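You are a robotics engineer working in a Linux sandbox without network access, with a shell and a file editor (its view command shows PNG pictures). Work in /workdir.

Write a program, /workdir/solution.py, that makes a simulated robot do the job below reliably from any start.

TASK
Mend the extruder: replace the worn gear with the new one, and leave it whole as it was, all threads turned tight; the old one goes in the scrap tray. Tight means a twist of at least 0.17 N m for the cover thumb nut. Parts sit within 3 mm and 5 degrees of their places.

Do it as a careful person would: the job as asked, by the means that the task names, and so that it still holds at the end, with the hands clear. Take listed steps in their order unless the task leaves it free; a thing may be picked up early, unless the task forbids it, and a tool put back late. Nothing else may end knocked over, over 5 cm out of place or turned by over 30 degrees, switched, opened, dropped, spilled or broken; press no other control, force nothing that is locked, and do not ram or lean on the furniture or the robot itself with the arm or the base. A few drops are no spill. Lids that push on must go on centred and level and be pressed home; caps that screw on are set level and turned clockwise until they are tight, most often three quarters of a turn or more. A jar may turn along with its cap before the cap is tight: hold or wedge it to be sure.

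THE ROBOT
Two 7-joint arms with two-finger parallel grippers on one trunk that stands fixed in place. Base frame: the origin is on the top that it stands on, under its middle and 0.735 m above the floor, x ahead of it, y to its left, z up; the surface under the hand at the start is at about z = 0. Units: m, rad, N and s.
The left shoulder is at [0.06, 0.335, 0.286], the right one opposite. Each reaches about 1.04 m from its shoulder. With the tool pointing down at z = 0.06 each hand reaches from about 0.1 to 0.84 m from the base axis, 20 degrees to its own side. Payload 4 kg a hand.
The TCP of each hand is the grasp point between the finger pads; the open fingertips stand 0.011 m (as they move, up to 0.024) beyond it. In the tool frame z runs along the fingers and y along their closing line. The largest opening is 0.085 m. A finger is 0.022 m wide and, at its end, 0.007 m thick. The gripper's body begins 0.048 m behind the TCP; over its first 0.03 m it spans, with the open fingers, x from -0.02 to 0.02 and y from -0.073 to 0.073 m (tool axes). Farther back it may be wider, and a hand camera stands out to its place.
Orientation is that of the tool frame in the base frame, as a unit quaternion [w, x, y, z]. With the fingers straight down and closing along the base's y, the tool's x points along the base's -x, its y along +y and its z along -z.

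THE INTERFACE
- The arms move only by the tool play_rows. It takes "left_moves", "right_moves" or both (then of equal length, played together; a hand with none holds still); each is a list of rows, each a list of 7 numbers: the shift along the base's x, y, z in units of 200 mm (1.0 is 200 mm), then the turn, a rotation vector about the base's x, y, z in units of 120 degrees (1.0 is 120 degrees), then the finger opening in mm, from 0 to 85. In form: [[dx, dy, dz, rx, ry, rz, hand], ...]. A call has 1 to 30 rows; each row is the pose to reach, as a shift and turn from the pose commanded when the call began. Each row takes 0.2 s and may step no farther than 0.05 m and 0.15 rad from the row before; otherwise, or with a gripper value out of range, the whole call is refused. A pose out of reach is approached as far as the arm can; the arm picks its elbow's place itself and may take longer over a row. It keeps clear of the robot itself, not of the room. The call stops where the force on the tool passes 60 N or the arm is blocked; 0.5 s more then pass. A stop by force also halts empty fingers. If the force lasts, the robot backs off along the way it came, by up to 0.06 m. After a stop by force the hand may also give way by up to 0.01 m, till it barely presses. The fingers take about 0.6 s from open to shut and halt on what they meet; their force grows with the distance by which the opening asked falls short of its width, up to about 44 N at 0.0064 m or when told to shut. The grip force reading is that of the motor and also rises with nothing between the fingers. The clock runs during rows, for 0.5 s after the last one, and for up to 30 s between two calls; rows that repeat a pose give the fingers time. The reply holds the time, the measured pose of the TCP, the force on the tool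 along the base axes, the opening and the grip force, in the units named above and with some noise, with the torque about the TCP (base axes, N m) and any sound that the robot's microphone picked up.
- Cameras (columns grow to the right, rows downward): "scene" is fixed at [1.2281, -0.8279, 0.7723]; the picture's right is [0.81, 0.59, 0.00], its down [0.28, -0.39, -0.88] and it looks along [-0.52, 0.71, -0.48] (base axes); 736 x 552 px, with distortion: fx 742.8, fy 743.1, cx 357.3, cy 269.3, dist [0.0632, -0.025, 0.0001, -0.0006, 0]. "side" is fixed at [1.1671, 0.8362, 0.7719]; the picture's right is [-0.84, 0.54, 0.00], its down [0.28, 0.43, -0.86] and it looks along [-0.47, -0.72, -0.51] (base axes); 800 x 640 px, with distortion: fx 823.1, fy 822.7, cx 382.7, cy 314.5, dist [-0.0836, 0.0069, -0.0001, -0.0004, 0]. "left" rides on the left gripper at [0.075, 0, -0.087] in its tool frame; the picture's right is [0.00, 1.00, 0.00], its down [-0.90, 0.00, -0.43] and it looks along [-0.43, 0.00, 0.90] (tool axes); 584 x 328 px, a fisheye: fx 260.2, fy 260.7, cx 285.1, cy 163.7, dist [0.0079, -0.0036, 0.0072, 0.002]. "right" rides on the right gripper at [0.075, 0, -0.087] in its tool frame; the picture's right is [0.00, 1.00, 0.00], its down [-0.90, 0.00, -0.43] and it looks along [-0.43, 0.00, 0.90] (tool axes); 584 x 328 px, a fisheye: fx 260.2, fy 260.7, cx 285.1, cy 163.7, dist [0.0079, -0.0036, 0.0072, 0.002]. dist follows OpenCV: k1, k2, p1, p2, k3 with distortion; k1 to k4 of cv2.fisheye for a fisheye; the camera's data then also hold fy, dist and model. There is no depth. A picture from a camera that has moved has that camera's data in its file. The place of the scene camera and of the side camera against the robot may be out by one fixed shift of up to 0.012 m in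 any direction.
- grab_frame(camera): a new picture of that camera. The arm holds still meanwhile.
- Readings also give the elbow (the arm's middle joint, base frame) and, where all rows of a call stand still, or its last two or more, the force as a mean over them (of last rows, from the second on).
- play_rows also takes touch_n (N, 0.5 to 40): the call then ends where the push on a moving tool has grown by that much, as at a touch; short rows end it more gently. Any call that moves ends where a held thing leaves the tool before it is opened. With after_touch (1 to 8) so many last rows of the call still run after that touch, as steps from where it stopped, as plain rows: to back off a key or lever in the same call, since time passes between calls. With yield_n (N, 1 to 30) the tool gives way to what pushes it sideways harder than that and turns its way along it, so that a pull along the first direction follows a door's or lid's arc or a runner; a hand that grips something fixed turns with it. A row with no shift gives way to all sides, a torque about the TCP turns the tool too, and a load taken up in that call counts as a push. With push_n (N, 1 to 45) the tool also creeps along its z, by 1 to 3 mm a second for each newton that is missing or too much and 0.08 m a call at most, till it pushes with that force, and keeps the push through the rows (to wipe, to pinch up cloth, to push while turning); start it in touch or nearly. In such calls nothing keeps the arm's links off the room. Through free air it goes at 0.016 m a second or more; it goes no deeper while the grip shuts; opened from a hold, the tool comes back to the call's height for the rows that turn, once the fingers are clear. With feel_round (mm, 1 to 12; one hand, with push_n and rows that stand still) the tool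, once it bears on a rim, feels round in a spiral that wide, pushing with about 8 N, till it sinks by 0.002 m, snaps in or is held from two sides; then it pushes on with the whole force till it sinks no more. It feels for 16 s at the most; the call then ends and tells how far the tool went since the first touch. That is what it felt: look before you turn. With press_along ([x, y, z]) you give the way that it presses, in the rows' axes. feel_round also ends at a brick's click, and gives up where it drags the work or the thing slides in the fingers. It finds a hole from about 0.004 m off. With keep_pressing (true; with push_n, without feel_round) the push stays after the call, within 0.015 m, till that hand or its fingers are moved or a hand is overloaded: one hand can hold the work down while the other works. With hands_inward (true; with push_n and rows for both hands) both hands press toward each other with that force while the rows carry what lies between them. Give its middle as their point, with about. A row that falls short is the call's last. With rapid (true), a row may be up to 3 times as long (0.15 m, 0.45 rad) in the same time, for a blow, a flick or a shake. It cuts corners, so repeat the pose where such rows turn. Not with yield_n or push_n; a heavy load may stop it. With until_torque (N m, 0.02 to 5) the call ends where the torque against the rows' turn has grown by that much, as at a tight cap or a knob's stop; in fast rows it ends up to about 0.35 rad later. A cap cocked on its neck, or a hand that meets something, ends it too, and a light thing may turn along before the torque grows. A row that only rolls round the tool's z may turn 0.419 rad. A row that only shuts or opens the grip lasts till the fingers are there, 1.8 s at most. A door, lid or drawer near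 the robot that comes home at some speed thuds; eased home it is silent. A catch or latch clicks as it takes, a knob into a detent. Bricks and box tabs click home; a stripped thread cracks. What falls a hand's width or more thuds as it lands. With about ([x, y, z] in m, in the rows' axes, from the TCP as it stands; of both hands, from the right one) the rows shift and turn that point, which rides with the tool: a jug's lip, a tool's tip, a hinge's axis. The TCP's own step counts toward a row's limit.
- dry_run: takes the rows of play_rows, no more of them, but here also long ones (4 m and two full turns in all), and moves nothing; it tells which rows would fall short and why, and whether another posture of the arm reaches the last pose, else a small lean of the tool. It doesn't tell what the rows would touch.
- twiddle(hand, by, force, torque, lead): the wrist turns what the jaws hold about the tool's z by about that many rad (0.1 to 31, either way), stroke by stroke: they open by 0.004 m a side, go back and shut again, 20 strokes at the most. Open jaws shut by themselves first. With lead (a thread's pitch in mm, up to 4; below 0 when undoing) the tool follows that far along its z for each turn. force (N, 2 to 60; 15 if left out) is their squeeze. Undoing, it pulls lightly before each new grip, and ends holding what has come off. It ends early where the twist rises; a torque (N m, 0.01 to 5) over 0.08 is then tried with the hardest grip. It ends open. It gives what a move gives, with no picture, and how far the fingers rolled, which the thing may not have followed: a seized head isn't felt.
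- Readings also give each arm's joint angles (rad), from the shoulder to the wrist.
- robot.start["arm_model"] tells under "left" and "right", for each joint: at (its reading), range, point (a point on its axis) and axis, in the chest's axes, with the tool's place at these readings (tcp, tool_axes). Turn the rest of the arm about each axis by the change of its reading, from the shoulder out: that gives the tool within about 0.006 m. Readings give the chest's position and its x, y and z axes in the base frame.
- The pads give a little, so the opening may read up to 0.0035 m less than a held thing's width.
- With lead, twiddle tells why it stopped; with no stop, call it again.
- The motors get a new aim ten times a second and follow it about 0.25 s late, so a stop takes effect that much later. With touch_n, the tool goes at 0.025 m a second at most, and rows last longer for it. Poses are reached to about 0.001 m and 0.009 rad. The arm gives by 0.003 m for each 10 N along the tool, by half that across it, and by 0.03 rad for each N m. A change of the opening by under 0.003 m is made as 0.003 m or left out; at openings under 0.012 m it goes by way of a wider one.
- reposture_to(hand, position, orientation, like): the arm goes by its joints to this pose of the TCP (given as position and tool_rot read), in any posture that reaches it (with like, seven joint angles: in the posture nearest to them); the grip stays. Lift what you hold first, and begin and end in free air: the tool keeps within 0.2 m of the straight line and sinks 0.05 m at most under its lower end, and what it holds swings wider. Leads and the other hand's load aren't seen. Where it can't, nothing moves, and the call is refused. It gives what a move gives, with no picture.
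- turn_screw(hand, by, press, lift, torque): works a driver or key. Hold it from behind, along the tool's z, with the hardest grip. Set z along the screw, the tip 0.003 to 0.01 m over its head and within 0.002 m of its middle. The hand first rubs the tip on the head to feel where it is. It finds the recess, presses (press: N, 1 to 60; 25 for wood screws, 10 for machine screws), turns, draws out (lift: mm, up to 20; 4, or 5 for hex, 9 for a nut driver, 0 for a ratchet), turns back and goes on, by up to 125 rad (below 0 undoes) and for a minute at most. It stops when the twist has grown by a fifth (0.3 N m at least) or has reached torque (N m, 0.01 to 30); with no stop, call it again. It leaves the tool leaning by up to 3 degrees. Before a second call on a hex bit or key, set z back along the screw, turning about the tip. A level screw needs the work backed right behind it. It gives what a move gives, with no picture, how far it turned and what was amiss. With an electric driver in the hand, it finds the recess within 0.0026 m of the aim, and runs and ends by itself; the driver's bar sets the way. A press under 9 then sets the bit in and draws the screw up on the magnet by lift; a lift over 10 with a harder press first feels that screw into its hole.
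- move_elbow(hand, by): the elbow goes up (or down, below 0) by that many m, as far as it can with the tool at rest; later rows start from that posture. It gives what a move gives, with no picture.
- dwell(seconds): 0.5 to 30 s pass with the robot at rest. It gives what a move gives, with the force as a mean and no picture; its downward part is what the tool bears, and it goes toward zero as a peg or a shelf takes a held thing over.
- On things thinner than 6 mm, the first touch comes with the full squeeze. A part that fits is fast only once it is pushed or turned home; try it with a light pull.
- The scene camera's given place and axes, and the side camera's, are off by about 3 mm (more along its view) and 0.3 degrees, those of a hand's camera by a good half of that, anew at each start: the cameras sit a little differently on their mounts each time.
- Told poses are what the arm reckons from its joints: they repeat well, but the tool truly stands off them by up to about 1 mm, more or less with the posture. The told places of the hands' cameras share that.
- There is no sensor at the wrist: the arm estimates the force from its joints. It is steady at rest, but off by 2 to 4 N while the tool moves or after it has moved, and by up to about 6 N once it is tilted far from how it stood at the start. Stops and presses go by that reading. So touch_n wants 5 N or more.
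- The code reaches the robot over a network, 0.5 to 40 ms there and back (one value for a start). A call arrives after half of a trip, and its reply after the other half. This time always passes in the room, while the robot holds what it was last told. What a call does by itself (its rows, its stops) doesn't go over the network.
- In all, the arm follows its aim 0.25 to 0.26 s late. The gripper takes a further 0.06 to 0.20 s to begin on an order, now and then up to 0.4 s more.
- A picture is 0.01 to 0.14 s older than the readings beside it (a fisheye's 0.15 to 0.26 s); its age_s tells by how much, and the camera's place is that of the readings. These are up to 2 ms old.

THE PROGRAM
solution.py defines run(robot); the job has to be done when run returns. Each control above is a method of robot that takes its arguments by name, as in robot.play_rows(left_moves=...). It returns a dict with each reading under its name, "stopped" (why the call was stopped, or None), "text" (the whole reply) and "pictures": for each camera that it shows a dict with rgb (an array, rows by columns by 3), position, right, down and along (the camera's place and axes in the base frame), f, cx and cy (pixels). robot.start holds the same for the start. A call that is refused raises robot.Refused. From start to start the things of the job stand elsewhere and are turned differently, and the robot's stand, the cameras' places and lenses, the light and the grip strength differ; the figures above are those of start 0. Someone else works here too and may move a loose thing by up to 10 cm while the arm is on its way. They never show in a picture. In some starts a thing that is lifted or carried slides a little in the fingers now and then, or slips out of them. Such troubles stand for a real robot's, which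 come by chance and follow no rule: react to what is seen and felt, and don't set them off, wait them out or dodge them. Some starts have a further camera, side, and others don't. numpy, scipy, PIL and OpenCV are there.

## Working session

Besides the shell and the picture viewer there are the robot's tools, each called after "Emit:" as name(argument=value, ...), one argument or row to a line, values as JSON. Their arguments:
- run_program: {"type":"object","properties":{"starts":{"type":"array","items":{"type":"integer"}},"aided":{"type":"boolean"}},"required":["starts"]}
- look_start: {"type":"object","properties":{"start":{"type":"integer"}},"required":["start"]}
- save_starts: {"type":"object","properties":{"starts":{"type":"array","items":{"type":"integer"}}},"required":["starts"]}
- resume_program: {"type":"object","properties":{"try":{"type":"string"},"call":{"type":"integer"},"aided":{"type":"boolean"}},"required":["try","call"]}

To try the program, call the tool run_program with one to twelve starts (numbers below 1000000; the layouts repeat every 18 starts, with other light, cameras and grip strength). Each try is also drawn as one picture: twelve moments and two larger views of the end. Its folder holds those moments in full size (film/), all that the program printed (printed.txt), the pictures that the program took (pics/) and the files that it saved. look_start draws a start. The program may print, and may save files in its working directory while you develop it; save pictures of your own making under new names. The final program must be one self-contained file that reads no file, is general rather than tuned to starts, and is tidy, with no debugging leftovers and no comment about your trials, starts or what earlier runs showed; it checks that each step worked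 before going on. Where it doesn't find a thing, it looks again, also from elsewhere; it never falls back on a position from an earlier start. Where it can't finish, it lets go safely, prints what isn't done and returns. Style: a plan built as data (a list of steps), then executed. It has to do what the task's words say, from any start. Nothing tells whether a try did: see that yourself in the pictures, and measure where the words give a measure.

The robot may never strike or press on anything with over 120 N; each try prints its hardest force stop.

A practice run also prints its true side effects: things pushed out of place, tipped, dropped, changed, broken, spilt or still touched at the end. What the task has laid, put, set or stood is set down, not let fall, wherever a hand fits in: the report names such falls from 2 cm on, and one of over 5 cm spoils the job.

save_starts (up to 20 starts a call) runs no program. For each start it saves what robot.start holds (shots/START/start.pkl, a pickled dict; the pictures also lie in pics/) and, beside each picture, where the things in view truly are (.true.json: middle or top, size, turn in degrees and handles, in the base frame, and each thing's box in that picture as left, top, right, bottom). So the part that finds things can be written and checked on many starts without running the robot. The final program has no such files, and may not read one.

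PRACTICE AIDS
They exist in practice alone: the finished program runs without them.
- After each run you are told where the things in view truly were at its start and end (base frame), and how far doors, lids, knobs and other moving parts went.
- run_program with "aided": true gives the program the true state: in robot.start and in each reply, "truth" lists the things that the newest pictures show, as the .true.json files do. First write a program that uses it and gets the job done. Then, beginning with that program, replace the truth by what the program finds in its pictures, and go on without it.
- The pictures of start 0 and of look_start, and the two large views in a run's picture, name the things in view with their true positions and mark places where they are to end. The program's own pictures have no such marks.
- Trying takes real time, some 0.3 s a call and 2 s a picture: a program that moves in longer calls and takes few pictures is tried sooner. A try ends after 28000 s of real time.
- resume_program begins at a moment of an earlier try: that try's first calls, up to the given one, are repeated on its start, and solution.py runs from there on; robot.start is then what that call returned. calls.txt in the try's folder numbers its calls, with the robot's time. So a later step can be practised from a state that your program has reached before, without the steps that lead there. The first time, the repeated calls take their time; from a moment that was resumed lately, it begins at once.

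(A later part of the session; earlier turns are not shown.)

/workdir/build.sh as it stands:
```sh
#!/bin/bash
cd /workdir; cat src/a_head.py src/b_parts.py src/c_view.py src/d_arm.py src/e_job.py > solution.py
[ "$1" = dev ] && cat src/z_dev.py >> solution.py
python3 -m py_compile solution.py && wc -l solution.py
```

```bash
cd /workdir; cat dev/x1.py; cat dev/mkx.py; cat dev/lg; grep -v "^  #\|tug" runs/013_start10/log.txt | cut -c1-170 | head -80
```

```text
def run(robot):
    job=restore(robot); arm=job.right; nut=job.things["first nut"]; g=NUT.grasps[0]
    rng=np.random.default_rng(1)
    for k in range(24):
        depth=(5,8,12)[k%3]; yaw=-90+rng.uniform(-15,15); off=rng.uniform(-2,2,2)*MM*[1,1]
        if k%4==0: job.follow(nut,job.look("right"))
        else: nut.pose=upright(*t["centre"][:2],.011)
        hand=upright(*nut.pose.p[:2],0.011+0.0255,yaw*DEG)@upright(*off)
        arm.travel(hand.raised(.02),g.opening); arm.glide(hand)
        arm.set_jaws(0)
        t0=true_near(arm,"thumb nut")["tilt"]; o=arm.opening
        arm.move(hand.raised(-depth*MM),2*MM); f=arm.readings["right_force"][2]; z=arm.pose.p[2]-hand.p[2]
        arm.move(hand.raised(.01)); t=true_near(arm,"thumb nut")
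        print(depth,"off",(off*1000).round(1),"closed",t0,round(o*1000,1),"F",f,"dz %.1f"%(z*1000),"after",t["tilt"],round(arm.opening*1000,1),"grip z %.1f"%((t["centre"][2]-.007-arm.pose.p[2])*1000))
        arm.move(hand); arm.set_jaws(g.opening)
        if k%4==3: arm.glide(hand.raised(HOVER))
# mkx.py RUN CALL START experiment.py : dev build + restored state + experiment
import sys,pickle,subprocess,base64
run,call,start,exp=sys.argv[1],int(sys.argv[2]),int(sys.argv[3]),sys.argv[4]
subprocess.run(['/workdir/build.sh','dev'])
st=pickle.load(open(f'/workdir/runs/{run}/state{call:03d}.pk','rb'))
s0=pickle.load(open(f'/workdir/shots/{start%18}/start.pkl','rb'))
keep={k:s0[k] for k in ('arm_model','chest position')}; keep['cams']=list(s0['pictures'])
blob=base64.b64encode(pickle.dumps((st,keep))).decode()
open('/workdir/solution.py','a').write(f'''
import base64
_st,_keep=pickle.loads(base64.b64decode("{blob}"))
class _Proxy:
    def __init__(s,r): s.r=r; s.start={{**_keep,**r.start,"pictures":dict.fromkeys(_keep["cams"])}}
    def __getattr__(s,k): return getattr(s.r,k)
def restore(robot):
    job=Job(_Proxy(robot)); job.frame=Pose(*_st["frame"]); job.white=_st["white"]
    for s,(sh,ey,jw) in _st["arms"].items(): job.arms[s].camera_shift=sh; job.arms[s].jaws=jw
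    for n,(se,po,un) in _st["things"].items():
        t=job.things[n]; t.seated=se; t.pose=po and Pose(*po); t.undone=un
    return job
def true_near(arm,name,p=None):
    r=arm.call("grab_frame",camera=arm.side); p=arm.pose.p if p is None else p
    return min([t for t in r["truth"] if name in t["name"]],key=lambda t:np.hypot(*(np.array(t["centre"][:2])-p[:2])))
'''+open(exp).read())
#!/bin/bash
# lg run from to
awk -v a=$2 -v b=$3 '{ if (match($0,/^  #[0-9]+/)) n=substr($0,4,RLENGTH-3)+0; if (n>=a && n<=b) print }' /workdir/runs/$1/log.txt | sed 's/; the commanded.*//; s/ t=[0-9.]*//; s/ tilt0\.[0-4]//g; s/move<//; s/stopped in row/row/; s/ (right hand)//; s/ was (.*//; '"s/'touch_n': //" | cut -c1-${4:-170}
STEP spread arms call 0
STEP find extruder call 2
    = measure_extruder (570.2 -119.1 0.0) yaw-0.0 tilt0.0 shift (2.52 -1.01 0.99) white {'scene': array([92.60778 , 95.262146, 95.885414], dtype=float32), 'right': array(
STEP search new gear call 15
    = spot new gear r330 (462.6 -25.7 11.0) yaw7.0 tilt0.0 m1.00
STEP search tray call 19
    = spot tray r330 (572.6 76.9 11.0) yaw-73.4 tilt0.0 m1.00
STEP remove first nut call 20
    = feel_down short -0.1
    = free_place (42.2 -117.8 11.0) yaw0.0 tilt0.0
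      truth in hand cover thumb nut (-1.1 -0.2 -25.5) tilt 1
    = feel_down short 0.2
    = spot first nut r20 (612.1 -235.7 11.0) yaw0.2 tilt0.0 m1.00
STEP check cover call 87
    = check_cover (569.3 -119.9 0.0) yaw-0.8 tilt0.0
STEP remove second nut call 91
    = feel_down short 0.1
    = free_place (62.2 112.2 11.0) yaw0.0 tilt0.0
      truth in hand cover thumb nut (2.1 -0.4 -25.5) tilt 1
    = feel_down short 0.0
    = spot second nut r20 (633.3 -9.4 11.0) yaw-0.6 tilt0.0 m1.00
STEP check cover call 159
    = check_cover (569.5 -119.1 0.0) yaw-1.0 tilt0.0
STEP remove cover call 163
    = feel_down short 0.1
    = free_place (-108.0 -158.0 20.0) yaw0.0 tilt0.0
      truth in hand gear cover (1.2 -0.8 -16.6) tilt 0
    = feel_down short 0.2
    = spot cover r20 (459.0 -275.7 20.7) yaw-1.2 tilt0.4 m1.00
STEP remove bearing call 176
    = feel_down short 0.1
    = free_place (-97.0 3.0 11.0) yaw0.0 tilt0.0
      truth in hand shaft bearing (1.2 -0.2 -24.2) tilt 0
    = feel_down short -0.4
    = spot bearing r20 (471.9 -114.6 11.0) yaw-1.1 tilt0.0 m1.00
STEP remove idler call 191
    = feel_down short -0.2
    = free_place (-14.0 -184.0 11.0) yaw0.0 tilt0.0
      truth in hand idler arm (6.3 -0.5 -16.4) tilt 0
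    = feel_down short -0.1
    = spot idler r20 (552.5 -301.5 11.0) yaw-1.5 tilt0.0 m1.00
STEP scrap worn gear call 206
    = feel_down short -0.1
      truth in hand worn gear (1.6 -0.4 -34.7) tilt 0
    = spot tray r20 (573.3 83.3 11.0) yaw-73.7 tilt0.0 m1.00
      truth in hand worn gear (1.1 -0.5 -34.0) tilt 0
    = spot tray r20 (573.2 83.4 11.0) yaw-73.7 tilt0.0 m1.00
      truth in hand worn gear (1.5 0.0 -34.3) tilt 0
    = feel_down short 0.0
    = spot worn gear r20 (572.5 83.7 15.0) yaw-30.6 tilt0.0 m1.00
    = spot tray r20 (572.9 83.5 11.0) yaw-73.8 tilt0.0 m1.00
STEP install new gear call 228
    = best_grasp 0 (462.6 -25.7 45.5) yaw-83.0 tilt0.0 room 33
    = spot new gear r20 (465.2 -20.9 11.0) yaw15.6 tilt0.0 m1.00
    = best_grasp 0 (465.2 -20.9 45.5) yaw-92.4 tilt0.0 room 33
    = spot new gear r20 (462.5 -18.0 11.0) yaw22.9 tilt0.0 m1.00
    = best_grasp 0 (462.5 -18.0 45.5) yaw-85.1 tilt0.0 room 37
    = spot new gear r20 (462.4 -19.0 11.0) yaw23.0 tilt0.0 m1.00
    = feel_down short -0.2
      truth in hand new gear (1.2 -0.4 -34.7) tilt 1
    = grip_seen new gear depth0 (-0.4 -0.0 -34.6) yaw108.8 tilt0.0 was (0.1 0.5 -34.6) yaw108.2 tilt0.0
      truth in hand new gear (0.9 -0.9 -34.1) tilt 1
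    = grip_seen new gear depth0 (0.1 -0.1 -34.6) yaw108.3 tilt0.0 was (-0.4 -0.0 -34.6) yaw108.8 tilt0.0
      truth in hand new gear (0.9 -0.4 -34.8) tilt 0
    = feel_down short -0.3
STEP install idler call 251
    = best_grasp 0 (562.0 -301.8 27.5) yaw-91.5 tilt0.0 room 20
    = spot idler r20 (552.7 -301.9 11.0) yaw-1.7 tilt0.0 m1.00
    = feel_down short -0.4
      truth in hand idler arm (6.4 -0.7 -16.1) tilt 0
    = grip_seen idler depth0 (-0.3 -9.3 -16.2) yaw90.4 tilt1.5 was (-0.5 -9.4 -16.2) yaw90.2 tilt0.1
      truth in hand idler arm (7.1 0.4 -16.8) tilt 0
    = grip_seen idler depth0 (-0.0 -9.5 -16.2) yaw90.2 tilt2.2 was (-0.3 -9.3 -16.2) yaw90.4 tilt1.5
      truth in hand idler arm (7.2 -0.5 -16.9) tilt 2
    = feel_down short 0.1
STEP install bearing call 270
    = best_grasp 0 (471.9 -114.6 35.5) yaw-91.1 tilt0.0 room 17
    = spot bearing r20 (472.1 -115.0 11.0) yaw-1.1 tilt0.0 m1.00
    = feel_down short -0.3
      truth in hand shaft bearing (0.8 -0.5 -24.7) tilt 0
```

```bash
cd /workdir; dev/lg 013_start12 297 440 190 | cut -c1-200; grep -n "^STEP\|^!!" runs/013_start12/log.txt | tail -20
```

```text
  #297 r install  (519.5 -170.8 153.3) yaw-90.0 F(-1 -0 1) Tz-0.16 o=41.7/0 w=1.07 ez=0.64 
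STEP install cover call 297
    = best_grasp 0 (414.0 -148.5 28.0) yaw-90.4 room 15
  #298 r glide  (520.7 -171.2 168.1) yaw-90.0 F(-2 -0 -0) Tz0.05 o=41.7/0 w=1.07 ez=0.64 
  #299 r glide  (413.8 -148.5 167.9) yaw-90.5 F(-3 0 -0) Tz0.14 o=61.5/0 w=0.92 ez=0.67 
  #300 r glide  (414.3 -148.6 72.8) yaw-90.5 F(-2 1 -1) Tz0.15 o=61.5/0 w=0.84 ez=0.64 
  #301 PIC p041 right
    = spot cover r20 (414.2 -148.5 12.2) yaw-0.5 tilt0.6 m1.00
  #302 r glide  (414.4 -148.3 77.4) yaw-90.5 F(-3 1 -0) Tz0.00 o=61.5/0 w=0.84 ez=0.64 
  #303 r feel_down {7} (414.3 -148.3 32.2) yaw-90.5 F(-2 -0 1) Tz0.01 o=61.5/0 w=0.81 ez=0.62 
    = feel_down short -0.2
  #304 r set_jaws<close_on  (414.3 -148.3 32.4) yaw-90.5 F(-2 -0 1) Tz0.01 o=48.0/40 w=0.81 ez=0.62 
  #305 r glide  (414.3 -148.2 62.3) yaw-90.5 F(-1 1 -1) Tz0.12 o=48.0/40 w=0.83 ez=0.63 
  #306 PIC p042 right
      truth in hand gear cover (0.8 -0.3 -21.3) tilt 0
    = grip_seen cover depth0 (0.1 -0.1 -20.2) yaw90.0 tilt0.7
  #307 r glide  (413.9 -148.0 167.7) yaw-90.5 F(-3 1 -0) Tz0.12 o=48.0/40 w=0.91 ez=0.67 
  #308 r glide  (520.7 -171.1 168.1) yaw-90.1 F(-3 -1 -0) Tz0.12 o=48.0/39 w=1.06 ez=0.64 
  #309 PIC p043 right
      truth in hand gear cover (-0.1 -0.8 -21.1) tilt 0
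    = grip_seen cover depth0 (0.1 0.1 -20.2) yaw90.0
  #310 r glide  (519.6 -171.3 133.2) yaw-90.2 F(-3 1 0) Tz0.18 o=48.0/40 w=1.04 ez=0.63 
  #311 PIC p044 right
      truth in hand gear cover (0.6 -0.5 -21.2) tilt 0
  #312 r feel_down {8} (520.3 -171.0 116.2) yaw-90.0 F(-1 0 1) Tz0.05 o=48.0/39 w=1.03 ez=0.62 ['row 13: TOUCH']
    = feel_down short 1.0
  #313 r set_jaws<let_go  (520.3 -171.0 116.2) yaw-90.2 F(-1 0 0) Tz0.07 o=62.1/0 w=1.03 ez=0.62 
  #314 r install  (519.9 -170.5 151.2) yaw-90.2 F(-2 -0 2) Tz0.11 o=62.1/0 w=1.05 ez=0.63 
  #315 r glide  (519.9 -171.0 151.7) yaw-90.0 F(-2 -0 1) Tz0.15 o=61.5/0 w=1.05 ez=0.63 
  #316 PIC p045 right
    = check_cover (519.9 -171.8 0.0) yaw0.1
STEP start thread first nut call 316
    = best_grasp 0 (564.0 -286.2 36.5) yaw-90.0 room 18
  #317 r glide  (520.3 -170.8 168.1) yaw-90.0 F(-4 0 0) Tz0.10 o=61.5/0 w=1.06 ez=0.64 
  #318 r glide  (564.6 -286.6 167.7) yaw-90.0 F(-2 -0 -0) Tz0.05 o=38.7/0 w=1.31 ez=0.63 
  #319 r glide  (564.0 -285.7 81.5) yaw-89.8 F(-3 -0 -0) Tz0.01 o=38.7/0 w=1.27 ez=0.60 
  #320 PIC p046 right
    = spot first nut r20 (563.8 -286.2 11.0) yaw-0.0 m1.00
  #321 r glide  (564.1 -285.8 81.9) yaw-90.0 F(-3 -0 -0) Tz0.00 o=38.7/0 w=1.27 ez=0.60 
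  #322 r feel_down {7} (564.0 -285.7 36.2) yaw-89.8 F(-3 -1 -1) Tz0.09 o=38.7/0 w=1.25 ez=0.58 
    = feel_down short -0.3
  #323 r set_jaws<close_on  (564.0 -285.6 36.1) yaw-89.8 F(-3 -1 -1) Tz0.04 o=24.0/40 w=1.25 ez=0.58 
  #324 r glide  (564.4 -286.5 67.2) yaw-89.8 F(-1 1 -1) Tz0.10 o=24.0/40 w=1.26 ez=0.59 
  #325 PIC p047 right
      truth in hand cover thumb nut (-0.5 -0.3 -25.2) tilt 0
    = grip_seen first nut depth0 (0.9 -0.3 -25.1) yaw89.8
  #326 r glide  (563.8 -285.9 168.2) yaw-90.0 F(-3 -1 1) Tz0.14 o=24.0/40 w=1.30 ez=0.63 
  #327 r roll<travel  (564.2 -286.0 167.8) yaw172.2 F(-1 0 0) Tz0.10 o=24.0/39 w=0.30 ez=0.59 
  #328 r glide  (520.5 -224.5 167.5) yaw-179.8 F(-3 1 0) Tz0.11 o=24.0/40 w=0.31 ez=0.61 
  #329 PIC p048 right
      truth in hand cover thumb nut (-0.4 -0.5 -25.5) tilt 0
    = grip_seen first nut depth0 (-0.1 -0.1 -25.1) yaw89.8
    = grip_seen first nut depth6 (3.4 -0.2 -29.4) yaw89.8
  #330 r glide  (522.9 -223.9 141.1) yaw-179.8 F(-2 1 -1) Tz0.19 o=24.0/40 w=0.34 ez=0.60 
  #331 PIC p049 right
      truth in hand cover thumb nut (0.1 0.0 -25.1) tilt 0
  #332 r feel_down {6} (523.3 -223.7 132.5) yaw-179.8 F(-3 1 3) Tz0.12 o=24.0/40 w=0.35 ez=0.60 
    = feel_down short -3.4
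  #333 r catch_thread  (523.3 -223.7 132.5) yaw-179.8 F(-3 1 4) Tz0.12 o=24.0/40 w=0.35 ez=0.60 
  #334 r catch_thread  (522.2 -227.0 132.6) yaw119.9 F(-3 -0 4) Tz0.16 o=24.0/39 w=-0.54 ez=0.57 
  #335 r catch_thread  (521.7 -226.6 132.6) yaw120.0 F(-3 1 0) Tz0.16 o=24.0/40 w=-0.54 ez=0.57 
  #336 r tug  (521.9 -226.8 138.0) yaw120.0 F(-3 1 -0) Tz0.09 o=24.0/39 w=-0.55 ez=0.57 
    = tug True
  #337 r insert  (521.5 -226.8 141.8) yaw120.0 F(-3 0 -1) Tz0.05 o=24.0/40 w=-0.55 ez=0.57 
  #338 r glide  (521.7 -226.5 167.8) yaw120.0 F(-1 1 -1) Tz0.13 o=24.0/40 w=-0.58 ez=0.58 
  #339 r glide  (523.6 -224.3 168.2) yaw179.8 F(-2 1 -0) Tz0.06 o=24.0/40 w=0.29 ez=0.61 
  #340 PIC p050 right
      truth in hand cover thumb nut (-0.4 -0.3 -25.2) tilt 0
    = grip_seen first nut depth0 (3.6 -0.1 -29.4) yaw89.8
  #341 r glide  (523.4 -223.4 141.8) yaw-179.8 F(-2 -1 1) Tz0.18 o=24.0/40 w=0.34 ez=0.60 
  #342 PIC p051 right
      truth in hand cover thumb nut (0.3 -0.4 -25.8) tilt 0
  #343 r feel_down {6} (524.2 -224.3 132.6) yaw-179.8 F(-3 -0 2) Tz0.16 o=24.0/41 w=0.34 ez=0.60 
    = feel_down short -3.3
  #344 r catch_thread  (524.3 -224.3 132.5) yaw-179.8 F(-4 1 4) Tz0.15 o=24.0/39 w=0.35 ez=0.60 
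  #345 r catch_thread  (522.3 -227.3 132.4) yaw120.2 F(-3 -2 5) Tz0.11 o=24.0/40 w=-0.54 ez=0.57 
  #346 r catch_thread  (522.4 -227.2 132.4) yaw120.2 F(-2 -0 1) Tz0.10 o=24.0/40 w=-0.54 ez=0.57 
  #347 r tug  (521.9 -227.0 137.3) yaw120.2 F(-1 -1 1) Tz0.08 o=24.0/40 w=-0.55 ez=0.57 
    = tug True
  #348 r insert  (521.8 -227.1 141.3) yaw120.2 F(-2 -0 -0) Tz0.09 o=24.0/40 w=-0.55 ez=0.57 
  #349 r glide  (522.2 -227.0 167.7) yaw120.2 F(-2 1 0) Tz0.08 o=24.0/40 w=-0.59 ez=0.58 
  #350 r glide  (523.5 -223.9 168.2) yaw179.8 F(-3 0 1) Tz0.10 o=24.0/40 w=0.30 ez=0.61 
  #351 PIC p052 right
      truth in hand cover thumb nut (-0.4 -0.9 -25.2) tilt 0
    = grip_seen first nut depth0 (3.4 -0.2 -29.4) yaw89.8
  #352 r glide  (521.0 -224.1 142.0) yaw179.8 F(-2 0 -0) Tz0.06 o=24.0/40 w=0.33 ez=0.60 
  #353 PIC p053 right
      truth in hand cover thumb nut (0.0 -0.1 -25.0) tilt 0
  #354 r feel_down {6} (519.3 -223.5 131.8) yaw179.8 F(-5 3 2) Tz0.09 o=24.0/40 w=0.34 ez=0.60 
    = feel_down short -4.1
  #355 r catch_thread  (519.3 -223.5 131.8) yaw179.8 F(-6 3 5) Tz0.09 o=24.0/40 w=0.34 ez=0.60 
  #356 r catch_thread  (519.1 -223.8 131.6) yaw120.3 tilt0.5 F(-1 6 4) Tz0.08 o=24.0/40 w=-0.54 ez=0.57 
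  #357 r catch_thread  (519.1 -223.8 131.6) yaw120.3 tilt0.5 F(-0 7 0) Tz0.07 o=24.0/40 w=-0.54 ez=0.57 
  #358 r tug  (517.3 -225.1 131.6) yaw120.1 F(-1 4 -9) Tz0.06 o=24.0/40 w=-0.54 ez=0.57 
  #359 r tug  (517.4 -225.2 131.6) yaw120.3 tilt0.6 F(-5 4 2) Tz0.08 o=24.0/40 w=-0.54 ez=0.57 
    = tug False
  #360 r set_jaws<let_go  (517.3 -225.2 131.5) yaw120.1 tilt0.6 F(-1 0 -1) Tz0.08 o=39.3/0 w=-0.54 ez=0.57 
STEP tighten first nut call 360
  #361 r feel_down {8} (520.0 -224.0 127.3) yaw120.1 F(-2 1 0) Tz0.09 o=39.3/0 w=-0.55 ez=0.57 
    = feel_down short -0.2
  #362 r roll<screw_down  (520.0 -224.0 127.3) yaw120.1 F(-3 1 0) Tz0.09 o=33.9/0 w=-0.55 ez=0.57 
  #363 r roll  (520.0 -224.0 127.3) yaw120.1 F(-3 0 0) Tz0.08 o=33.9/0 w=-0.55 ez=0.57 
  #364 r roll<screw_down  (520.9 -224.8 127.7) yaw-62.5 F(-3 1 -0) Tz0.06 o=33.9/0 w=1.08 ez=0.55 
  #365 r set_jaws<close_on  (518.5 -225.1 127.6) yaw-62.3 F(-6 0 1) Tz0.07 o=24.0/40 w=1.08 ez=0.55 
  #366 r roll<screw_down {'until_torque': 0.25} (518.6 -224.7 126.6) yaw5.0 F(-5 -4 -1) Tz0.09 o=24.0/40 w=-2.45 ez=0.53 
  #367 r roll<screw_down  (518.6 -224.7 126.6) yaw4.9 F(-1 0 -0) Tz0.10 o=33.6/0 w=-2.45 ez=0.53 
  #368 r roll  (518.5 -224.8 126.5) yaw4.9 F(-1 0 -1) Tz0.11 o=33.6/0 w=-2.45 ez=0.53 
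  #369 r roll<screw_down  (520.1 -224.4 127.7) yaw-68.1 F(-3 1 1) Tz0.11 o=33.6/0 w=0.95 ez=0.54 
  #370 r set_jaws<close_on  (518.3 -224.1 127.3) yaw-68.1 F(-6 0 2) Tz0.05 o=24.9/40 w=0.95 ez=0.54 
  #371 r roll<screw_down {'until_torque': 0.25} (519.2 -225.4 126.3) yaw-0.7 F(-3 -2 1) Tz0.15 o=24.9/40 w=-2.45 ez=0.47 
  #372 r roll<screw_down  (519.3 -225.3 126.5) yaw-0.8 F(-1 2 0) Tz0.13 o=33.3/0 w=-2.45 ez=0.47 
  #373 r roll  (519.2 -225.4 126.3) yaw-0.8 F(-1 2 0) Tz0.13 o=33.3/0 w=-2.45 ez=0.47 
  #374 r roll<screw_down  (519.9 -223.8 128.3) yaw-73.7 F(-2 1 -1) Tz0.07 o=33.3/0 w=0.85 ez=0.54 
  #375 r set_jaws<close_on  (520.3 -223.8 127.2) yaw-74.2 F(1 2 -1) Tz0.13 o=24.0/40 w=0.84 ez=0.54 
  #376 r roll<screw_down {'until_torque': 0.25} (519.6 -225.3 126.2) yaw-6.7 F(-4 -5 1) Tz0.15 o=24.0/40 w=-2.52 ez=0.45 
  #377 r roll<screw_down  (519.9 -225.1 126.3) yaw-6.4 F(-2 1 0) Tz0.16 o=33.6/0 w=-2.51 ez=0.45 
  #378 r roll  (519.7 -225.4 126.0) yaw-6.4 F(-2 1 0) Tz0.16 o=33.6/0 w=-2.51 ez=0.45 
  #379 r roll<screw_down  (519.8 -223.9 127.4) yaw-75.9 F(-3 1 -1) Tz0.08 o=33.6/0 w=0.81 ez=0.54 
  #380 r set_jaws<close_on  (521.2 -223.9 127.4) yaw-75.9 F(-0 1 -1) Tz0.09 o=24.3/40 w=0.81 ez=0.54 
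  #381 r roll<screw_down {'until_torque': 0.25} (519.1 -225.1 126.3) yaw-8.6 F(-6 -7 -1) Tz0.11 o=24.3/40 w=-2.55 ez=0.45 
  #382 r roll<screw_down  (519.2 -225.1 126.1) yaw-8.8 F(-3 0 -0) Tz0.08 o=33.9/0 w=-2.56 ez=0.45 
  #383 r roll  (519.1 -225.3 126.1) yaw-8.8 F(-3 0 -0) Tz0.08 o=33.9/0 w=-2.56 ez=0.45 
  #384 r roll<screw_down  (520.6 -224.0 127.7) yaw-75.6 F(-1 1 0) Tz0.10 o=33.9/0 w=0.81 ez=0.54 
  #385 r set_jaws<close_on  (521.1 -223.7 127.7) yaw-76.0 F(2 2 -1) Tz0.13 o=24.9/40 w=0.81 ez=0.54 
  #386 r roll<screw_down {'until_torque': 0.25} (519.2 -225.1 126.6) yaw-8.3 F(-5 -6 -1) Tz0.10 o=24.9/40 w=-2.56 ez=0.46 
  #387 r roll<screw_down  (519.1 -224.9 126.6) yaw-8.5 F(-2 -0 -0) Tz0.08 o=33.3/0 w=-2.56 ez=0.46 
  #388 r roll  (519.1 -225.0 126.6) yaw-8.4 F(-2 -0 -0) Tz0.08 o=33.3/0 w=-2.56 ez=0.46 
  #389 r roll<screw_down  (519.9 -224.5 127.8) yaw-75.5 F(-2 -1 -1) Tz0.16 o=33.3/0 w=0.85 ez=0.55 
  #390 r set_jaws<close_on  (521.1 -224.0 127.3) yaw-75.3 F(1 1 -0) Tz0.12 o=24.3/40 w=0.85 ez=0.55 
  #391 r roll<screw_down {'until_torque': 0.25} (519.2 -225.0 126.0) yaw-8.0 F(-5 -6 -0) Tz0.15 o=24.3/40 w=-2.55 ez=0.46 
  #392 r roll<screw_down  (519.3 -224.6 126.1) yaw-8.3 F(-1 -0 1) Tz0.01 o=33.3/0 w=-2.56 ez=0.46 
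  #393 r roll  (519.2 -224.9 126.0) yaw-8.3 F(-1 -0 1) Tz0.01 o=33.3/0 w=-2.56 ez=0.46 
  #394 r roll<screw_down  (519.9 -224.5 127.8) yaw-75.2 F(-4 -1 -1) Tz0.08 o=33.3/0 w=0.84 ez=0.55 
  #395 r set_jaws<close_on  (520.6 -224.2 127.7) yaw-75.2 F(-0 0 -1) Tz0.10 o=24.0/40 w=0.84 ez=0.55 
  #396 r roll<screw_down {'until_torque': 0.25} (519.3 -224.9 126.3) yaw-8.0 F(-7 -6 0) Tz0.21 o=24.0/40 w=-2.55 ez=0.46 
  #397 r roll<screw_down  (519.5 -224.6 126.4) yaw-7.9 F(-4 0 0) Tz0.14 o=33.9/0 w=-2.55 ez=0.46 
  #398 r roll  (519.3 -224.9 126.3) yaw-7.8 F(-4 0 0) Tz0.14 o=33.9/0 w=-2.55 ez=0.46 
  #399 r roll<screw_down  (520.6 -224.0 127.6) yaw-75.5 F(-2 1 -0) Tz0.07 o=33.9/0 w=0.83 ez=0.54 
  #400 r set_jaws<close_on  (520.6 -224.1 127.3) yaw-75.2 F(0 2 -1) Tz0.06 o=24.3/40 w=0.83 ez=0.54 
  #401 r roll<screw_down {'until_torque': 0.25} (520.4 -224.6 127.0) yaw-108.1 F(-4 0 0) Tz-0.13 o=24.0/39 w=0.50 ez=0.60 ['row 4: the torque grew by the amount asked
  #402 r roll<screw_down  (520.3 -224.3 127.1) yaw-107.6 F(-4 0 -0) Tz0.06 o=33.9/0 w=0.51 ez=0.60 
  #403 r roll  (519.6 -223.5 127.2) yaw-107.6 F(-3 0 0) Tz0.09 o=33.9/0 w=0.50 ez=0.60 
  #404 r roll<screw_down  (520.3 -222.8 127.5) yaw-78.6 F(-2 1 -1) Tz0.07 o=33.9/0 w=0.92 ez=0.58 
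  #405 r screw_down<outer {'hand': 'right', 'by': 3.0, 'force': 20, 'torque': 0.22, 'lead': 1.0} (520.4 -223.0 127.2) yaw-78.9 F(-1 1 -0) Tz0.04 o=36.0/0 w=0.92 ez=0.58 ['fingers rolled: 0.0
    = screw_down undone 4.5
  #406 r glide  (520.6 -223.6 168.1) yaw-78.9 F(-3 0 0) Tz0.02 o=36.0/0 w=0.96 ez=0.60 
STEP check cover call 406
  #407 r glide  (519.6 -172.0 168.0) yaw-89.8 F(-1 1 1) Tz0.08 o=36.0/0 w=0.72 ez=0.60 
  #408 r glide  (519.6 -172.0 151.8) yaw-89.8 F(-2 -0 -0) Tz0.10 o=36.0/0 w=0.71 ez=0.59 
  #409 PIC p054 right
    = check_cover (520.2 -173.6 0.0) yaw0.3
STEP start thread second nut call 409
    = best_grasp 0 (524.3 -47.3 36.5) yaw-90.8 room 42
  #410 r glide  (519.9 -171.4 168.4) yaw-89.8 F(-3 1 -1) Tz0.06 o=36.0/0 w=0.71 ez=0.60 
  #411 r glide  (524.7 -47.5 167.7) yaw-91.0 F(-1 -0 -1) Tz0.10 o=39.3/0 w=0.54 ez=0.57 
  #412 r glide  (524.3 -47.3 81.5) yaw-91.0 F(-1 0 0) Tz0.06 o=39.3/0 w=0.48 ez=0.54 
  #413 PIC p055 right
    = spot second nut r20 (524.8 -47.1 11.0) yaw-0.8 m0.92
  #414 r glide  (524.5 -47.3 82.0) yaw-91.0 F(-1 0 0) Tz0.06 o=39.3/0 w=0.48 ez=0.54 
  #415 r feel_down {7} (524.6 -47.2 36.3) yaw-91.0 F(-2 2 -0) Tz0.11 o=39.3/0 w=0.44 ez=0.51 
    = feel_down short -0.2
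  #416 r set_jaws<close_on  (525.1 -46.7 36.3) yaw-91.0 F(-1 2 -0) Tz0.12 o=25.5/40 w=0.44 ez=0.51 
  #417 r glide  (525.1 -46.7 66.6) yaw-91.0 F(-4 1 -1) Tz0.16 o=25.5/40 w=0.47 ez=0.53 
  #418 PIC p056 right
      truth in hand cover thumb nut (0.4 -0.1 -26.6) tilt 8
    = grip_seen second nut depth0 (2.7 -0.1 -25.3) yaw90.2
  #419 r glide  (524.9 -46.8 168.1) yaw-91.0 F(-2 1 0) Tz0.06 o=25.5/40 w=0.55 ez=0.57 
  #420 r roll<travel  (524.6 -46.6 168.6) yaw-172.9 F(-2 -1 -0) Tz0.05 o=25.5/40 w=-0.28 ez=0.61 
  #421 r glide  (522.9 -121.7 168.3) yaw180.0 F(-4 -1 -2) Tz0.14 o=25.5/40 w=-0.25 ez=0.63 
  #422 PIC p057 right
      truth in hand cover thumb nut (0.8 0.2 -26.3) tilt 8
    = grip_seen second nut depth0 (1.9 -0.3 -25.3) yaw90.2
    = grip_seen second nut depth6 (4.8 -0.3 -29.1) yaw90.2
  #423 r glide  (524.4 -121.9 140.8) yaw180.0 F(-3 -0 -0) Tz0.15 o=25.5/40 w=-0.24 ez=0.62 
  #424 PIC p058 right
      truth in hand cover thumb nut (0.3 0.1 -25.8) tilt 8
  #425 r feel_down {6} (524.7 -121.7 131.9) yaw-179.9 F(-3 0 2) Tz0.11 o=25.5/40 w=-0.24 ez=0.62 
    = feel_down short -3.7
  #426 r catch_thread  (525.0 -121.4 131.8) yaw-179.9 F(-3 0 4) Tz0.11 o=25.5/40 w=-0.24 ez=0.62 
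  #427 r catch_thread  (522.2 -126.4 130.8) yaw119.7 F(-3 -0 0) Tz0.05 o=24.9/40 w=-1.11 ez=0.61 ['heard: thud']
  #428 r catch_thread  (522.0 -126.3 130.5) yaw119.7 F(-3 -0 -0) Tz0.05 o=24.9/40 w=-1.11 ez=0.61 
  #429 r tug  (522.5 -125.7 136.1) yaw119.7 F(-3 -0 -2) Tz0.12 o=24.9/39 w=-1.11 ez=0.61 
    = tug True
  #430 r insert  (522.4 -126.2 141.4) yaw119.7 F(-3 -0 -2) Tz0.19 o=24.9/39 w=-1.11 ez=0.61 
  #431 r glide  (522.0 -125.9 167.9) yaw119.7 F(-2 0 -1) Tz0.09 o=24.9/40 w=-1.14 ez=0.62 
  #432 r glide  (524.6 -121.7 168.7) yaw180.0 F(-0 -0 1) Tz0.13 o=24.9/40 w=-0.23 ez=0.63 
  #433 PIC p059 right
      truth in hand cover thumb nut (0.6 -0.6 -22.7) tilt 24
    = grip_seen second nut depth0 (11.6 -0.2 -29.1) yaw90.2
    = grip_seen second nut depth6 (5.3 -0.3 -23.1) yaw90.2
  #434 r glide  (524.6 -121.7 134.9) yaw180.0 F(-2 -0 0) Tz0.14 o=24.9/40 w=-0.22 ez=0.62 
  #435 PIC p060 right
      truth in hand cover thumb nut (-0.4 -0.6 -22.9) tilt 24
  #436 r feel_down {6} (525.3 -121.9 124.6) yaw180.0 F(-2 -0 1) Tz0.15 o=24.9/40 w=-0.21 ez=0.62 
    = feel_down short -5.0
  #437 r catch_thread  (525.6 -121.8 124.1) yaw180.0 F(-2 0 3) Tz0.17 o=24.9/40 w=-0.21 ez=0.62 
  #438 r catch_thread  (522.7 -126.7 123.7) yaw119.9 F(-1 0 2) Tz0.09 o=24.9/40 w=-1.10 ez=0.61 
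  #439 r catch_thread  (522.3 -126.7 123.7) yaw120.1 F(-2 -0 -0) Tz0.12 o=24.9/40 w=-1.10 ez=0.61 
  #440 r tug  (522.5 -126.4 128.8) yaw120.1 F(-2 0 -1) Tz0.09 o=24.9/40 w=-1.10 ez=0.61 
    = tug True
253:STEP remove idler call 200
274:STEP scrap worn gear call 215
306:STEP install new gear call 237
345:STEP install idler call 262
374:STEP install bearing call 281
400:STEP install cover call 297
430:STEP start thread first nut call 316
496:STEP tighten first nut call 360
545:STEP check cover call 406
550:STEP start thread second nut call 409
645:!! start thread second nut: the second nut did not go into its seat
741:!! start thread second nut: the second nut did not go into its seat
835:!! start thread second nut: the second nut did not go into its seat
929:!! start thread second nut: the second nut did not go into its seat
1023:!! start thread second nut: the second nut did not go into its seat
1117:!! start thread second nut: the second nut did not go into its seat
1211:!! start thread second nut: the second nut did not go into its seat
1212:STEP recover call 852
1214:STEP withdraw call 853
1216:!! Not done: start thread second nut, tighten second nut, check cover
```

```bash
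cd /workdir; cat dev/vw.py | head -30; cat dev/vt.py; python3 dev/vw.py v/a.png 2 2 120,0,470,260 runs/013_start12/p045.pkl runs/013_start12/p054.pkl runs/013_start12/p048.pkl runs/013_start12/p049.pkl
```

```text
import sys,pickle,numpy as np,cv2,json
from PIL import Image
def load(p):
    if p.endswith('.pkl'): return pickle.load(open(p,'rb'))
    d=json.load(open(p[:-4]+'.json')); d={k:(np.array(v) if isinstance(v,list) else v) for k,v in d.items()}
    d['rgb']=np.array(Image.open(p).convert('RGB')); return d
def project(c,P):
    P=np.asarray(P,float)-c['position']
    x=P@c['right'];y=P@c['down'];z=P@c['along']
    k=c['dist']
    if c['model']=='fisheye':
        r=np.hypot(x,y)+1e-12; t=np.arctan2(r,z); t2=t*t
        s=t*(1+t2*(k[0]+t2*(k[1]+t2*(k[2]+t2*k[3]))))/r
        u,v=x*s,y*s
    else:
        a,b=x/z,y/z; r2=a*a+b*b; g=1+r2*(k[0]+r2*(k[1]+r2*k[4]))
        u=a*g+2*k[2]*a*b+k[3]*(r2+2*a*a); v=b*g+k[2]*(r2+2*b*b)+2*k[3]*a*b
    return np.stack([c['f']*u+c['cx'],c['fy']*v+c['cy']],-1)
def ray(c,uv):
    uv=np.asarray(uv,float).reshape(-1,1,2)
    K=np.array([[c['f'],0,c['cx']],[0,c['fy'],c['cy']],[0,0,1]])
    if c['model']=='fisheye': n=cv2.fisheye.undistortPoints(uv,K,np.array(c['dist'],float))
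    else: n=cv2.undistortPoints(uv,K,np.array(c['dist'],float))
    n=n.reshape(-1,2)
    d=n[:,:1]*c['right']+n[:,1:]*c['down']+c['along']
    return d/np.linalg.norm(d,axis=1,keepdims=True)
def onz(c,uv,z):
    d=ray(c,uv); return c['position']+d*((z-c['position'][2])/d[:,2])[:,None]
def ortho(c,cx,cy,z,hx,hy,res):
    xs=np.arange(-hx,hx,res)+cx; ys=np.arange(-hy,hy,res)+cy
import sys,glob,json,pickle,time; sys.path.insert(0,'/workdir/dev')
import vw
for f in ('a_head','b_parts','c_view'): exec(open(f'/workdir/src/{f}.py').read())
np.set_printoptions(precision=2,suppress=True,linewidth=220)
def q2m(q): return Rotation.from_quat([q[1], q[2], q[3], q[0]]).as_matrix()
FLIP=np.diag([-1.,1,-1])
def hand(c,h='right'): s=c['state']; return Pose(np.array(s[h+'_position']),q2m(s[h+'_tool_rot'])@FLIP)
def whitefor(c,p):
    G=np.stack(np.meshgrid(np.linspace(-.14,.14,15),np.linspace(-.29,.29,30),[0]),-1).reshape(-1,3)+[p[0],p[1],.011]
    return View(c).grey_of(G)
def fp(P): 
    v=np.degrees(Rotation.from_matrix(P.R@turn(-P.yaw*UP)).as_rotvec()); return '(%.2f %.2f %.2f | tx%.1f ty%.1f yaw%.1f)'%(*P.p*1000,v[0],v[1],np.degrees(P.yaw))
def draw(v,kind,pose,S=4,half=60):
    u,w=v.pixels(pose.place(np.array([0,0,kind.height/2]))); x0=int(np.clip(u-half,0,v.rgb.shape[1]-2*half)); y0=int(np.clip(w-half,0,v.rgb.shape[0]-2*half))
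    im=vw.gam(cv2.resize(v.data['rgb'][y0:y0+2*half,x0:x0+2*half],None,fx=S,fy=S,interpolation=cv2.INTER_CUBIC)).copy()
    a,b=v.edge_pairs(kind,pose)
    P=np.where((np.linalg.norm(a-b,axis=1)<.0026)[:,None],(a+b)/2,a)
    for u,w in zip(*v.pixels(pose.place(P))): cv2.circle(im,(int((u-x0+.5)*S),int((w-y0+.5)*S)),1,(255,0,255),-1)
    return im
def L(f):
    c=vw.load(f); arm='right' if c['model']=='fisheye' else None
    st=c.get('state'); sh=0.0
    if c.get('shift') is not None:
        side=min(('left','right'),key=lambda h:np.linalg.norm(np.array(st[h+'_position'])-c['position'])); c['side']=side
        sh=hand(c,side).R@c['shift']
    w=c.get('white'); w=np.median(c['rgb']) if w is None else w
    return c,View(c,w,sh)
def truth(c,name): return [t for t in c['state'].get('truth',[]) if name in t['name']]
def tpose(t,off=(0,0)):
    P=upright(*t['centre'][:2],t['foot_top_z'][0],np.radians(t['yaw']-90)); return P@upright(-off[0],-off[1])
```

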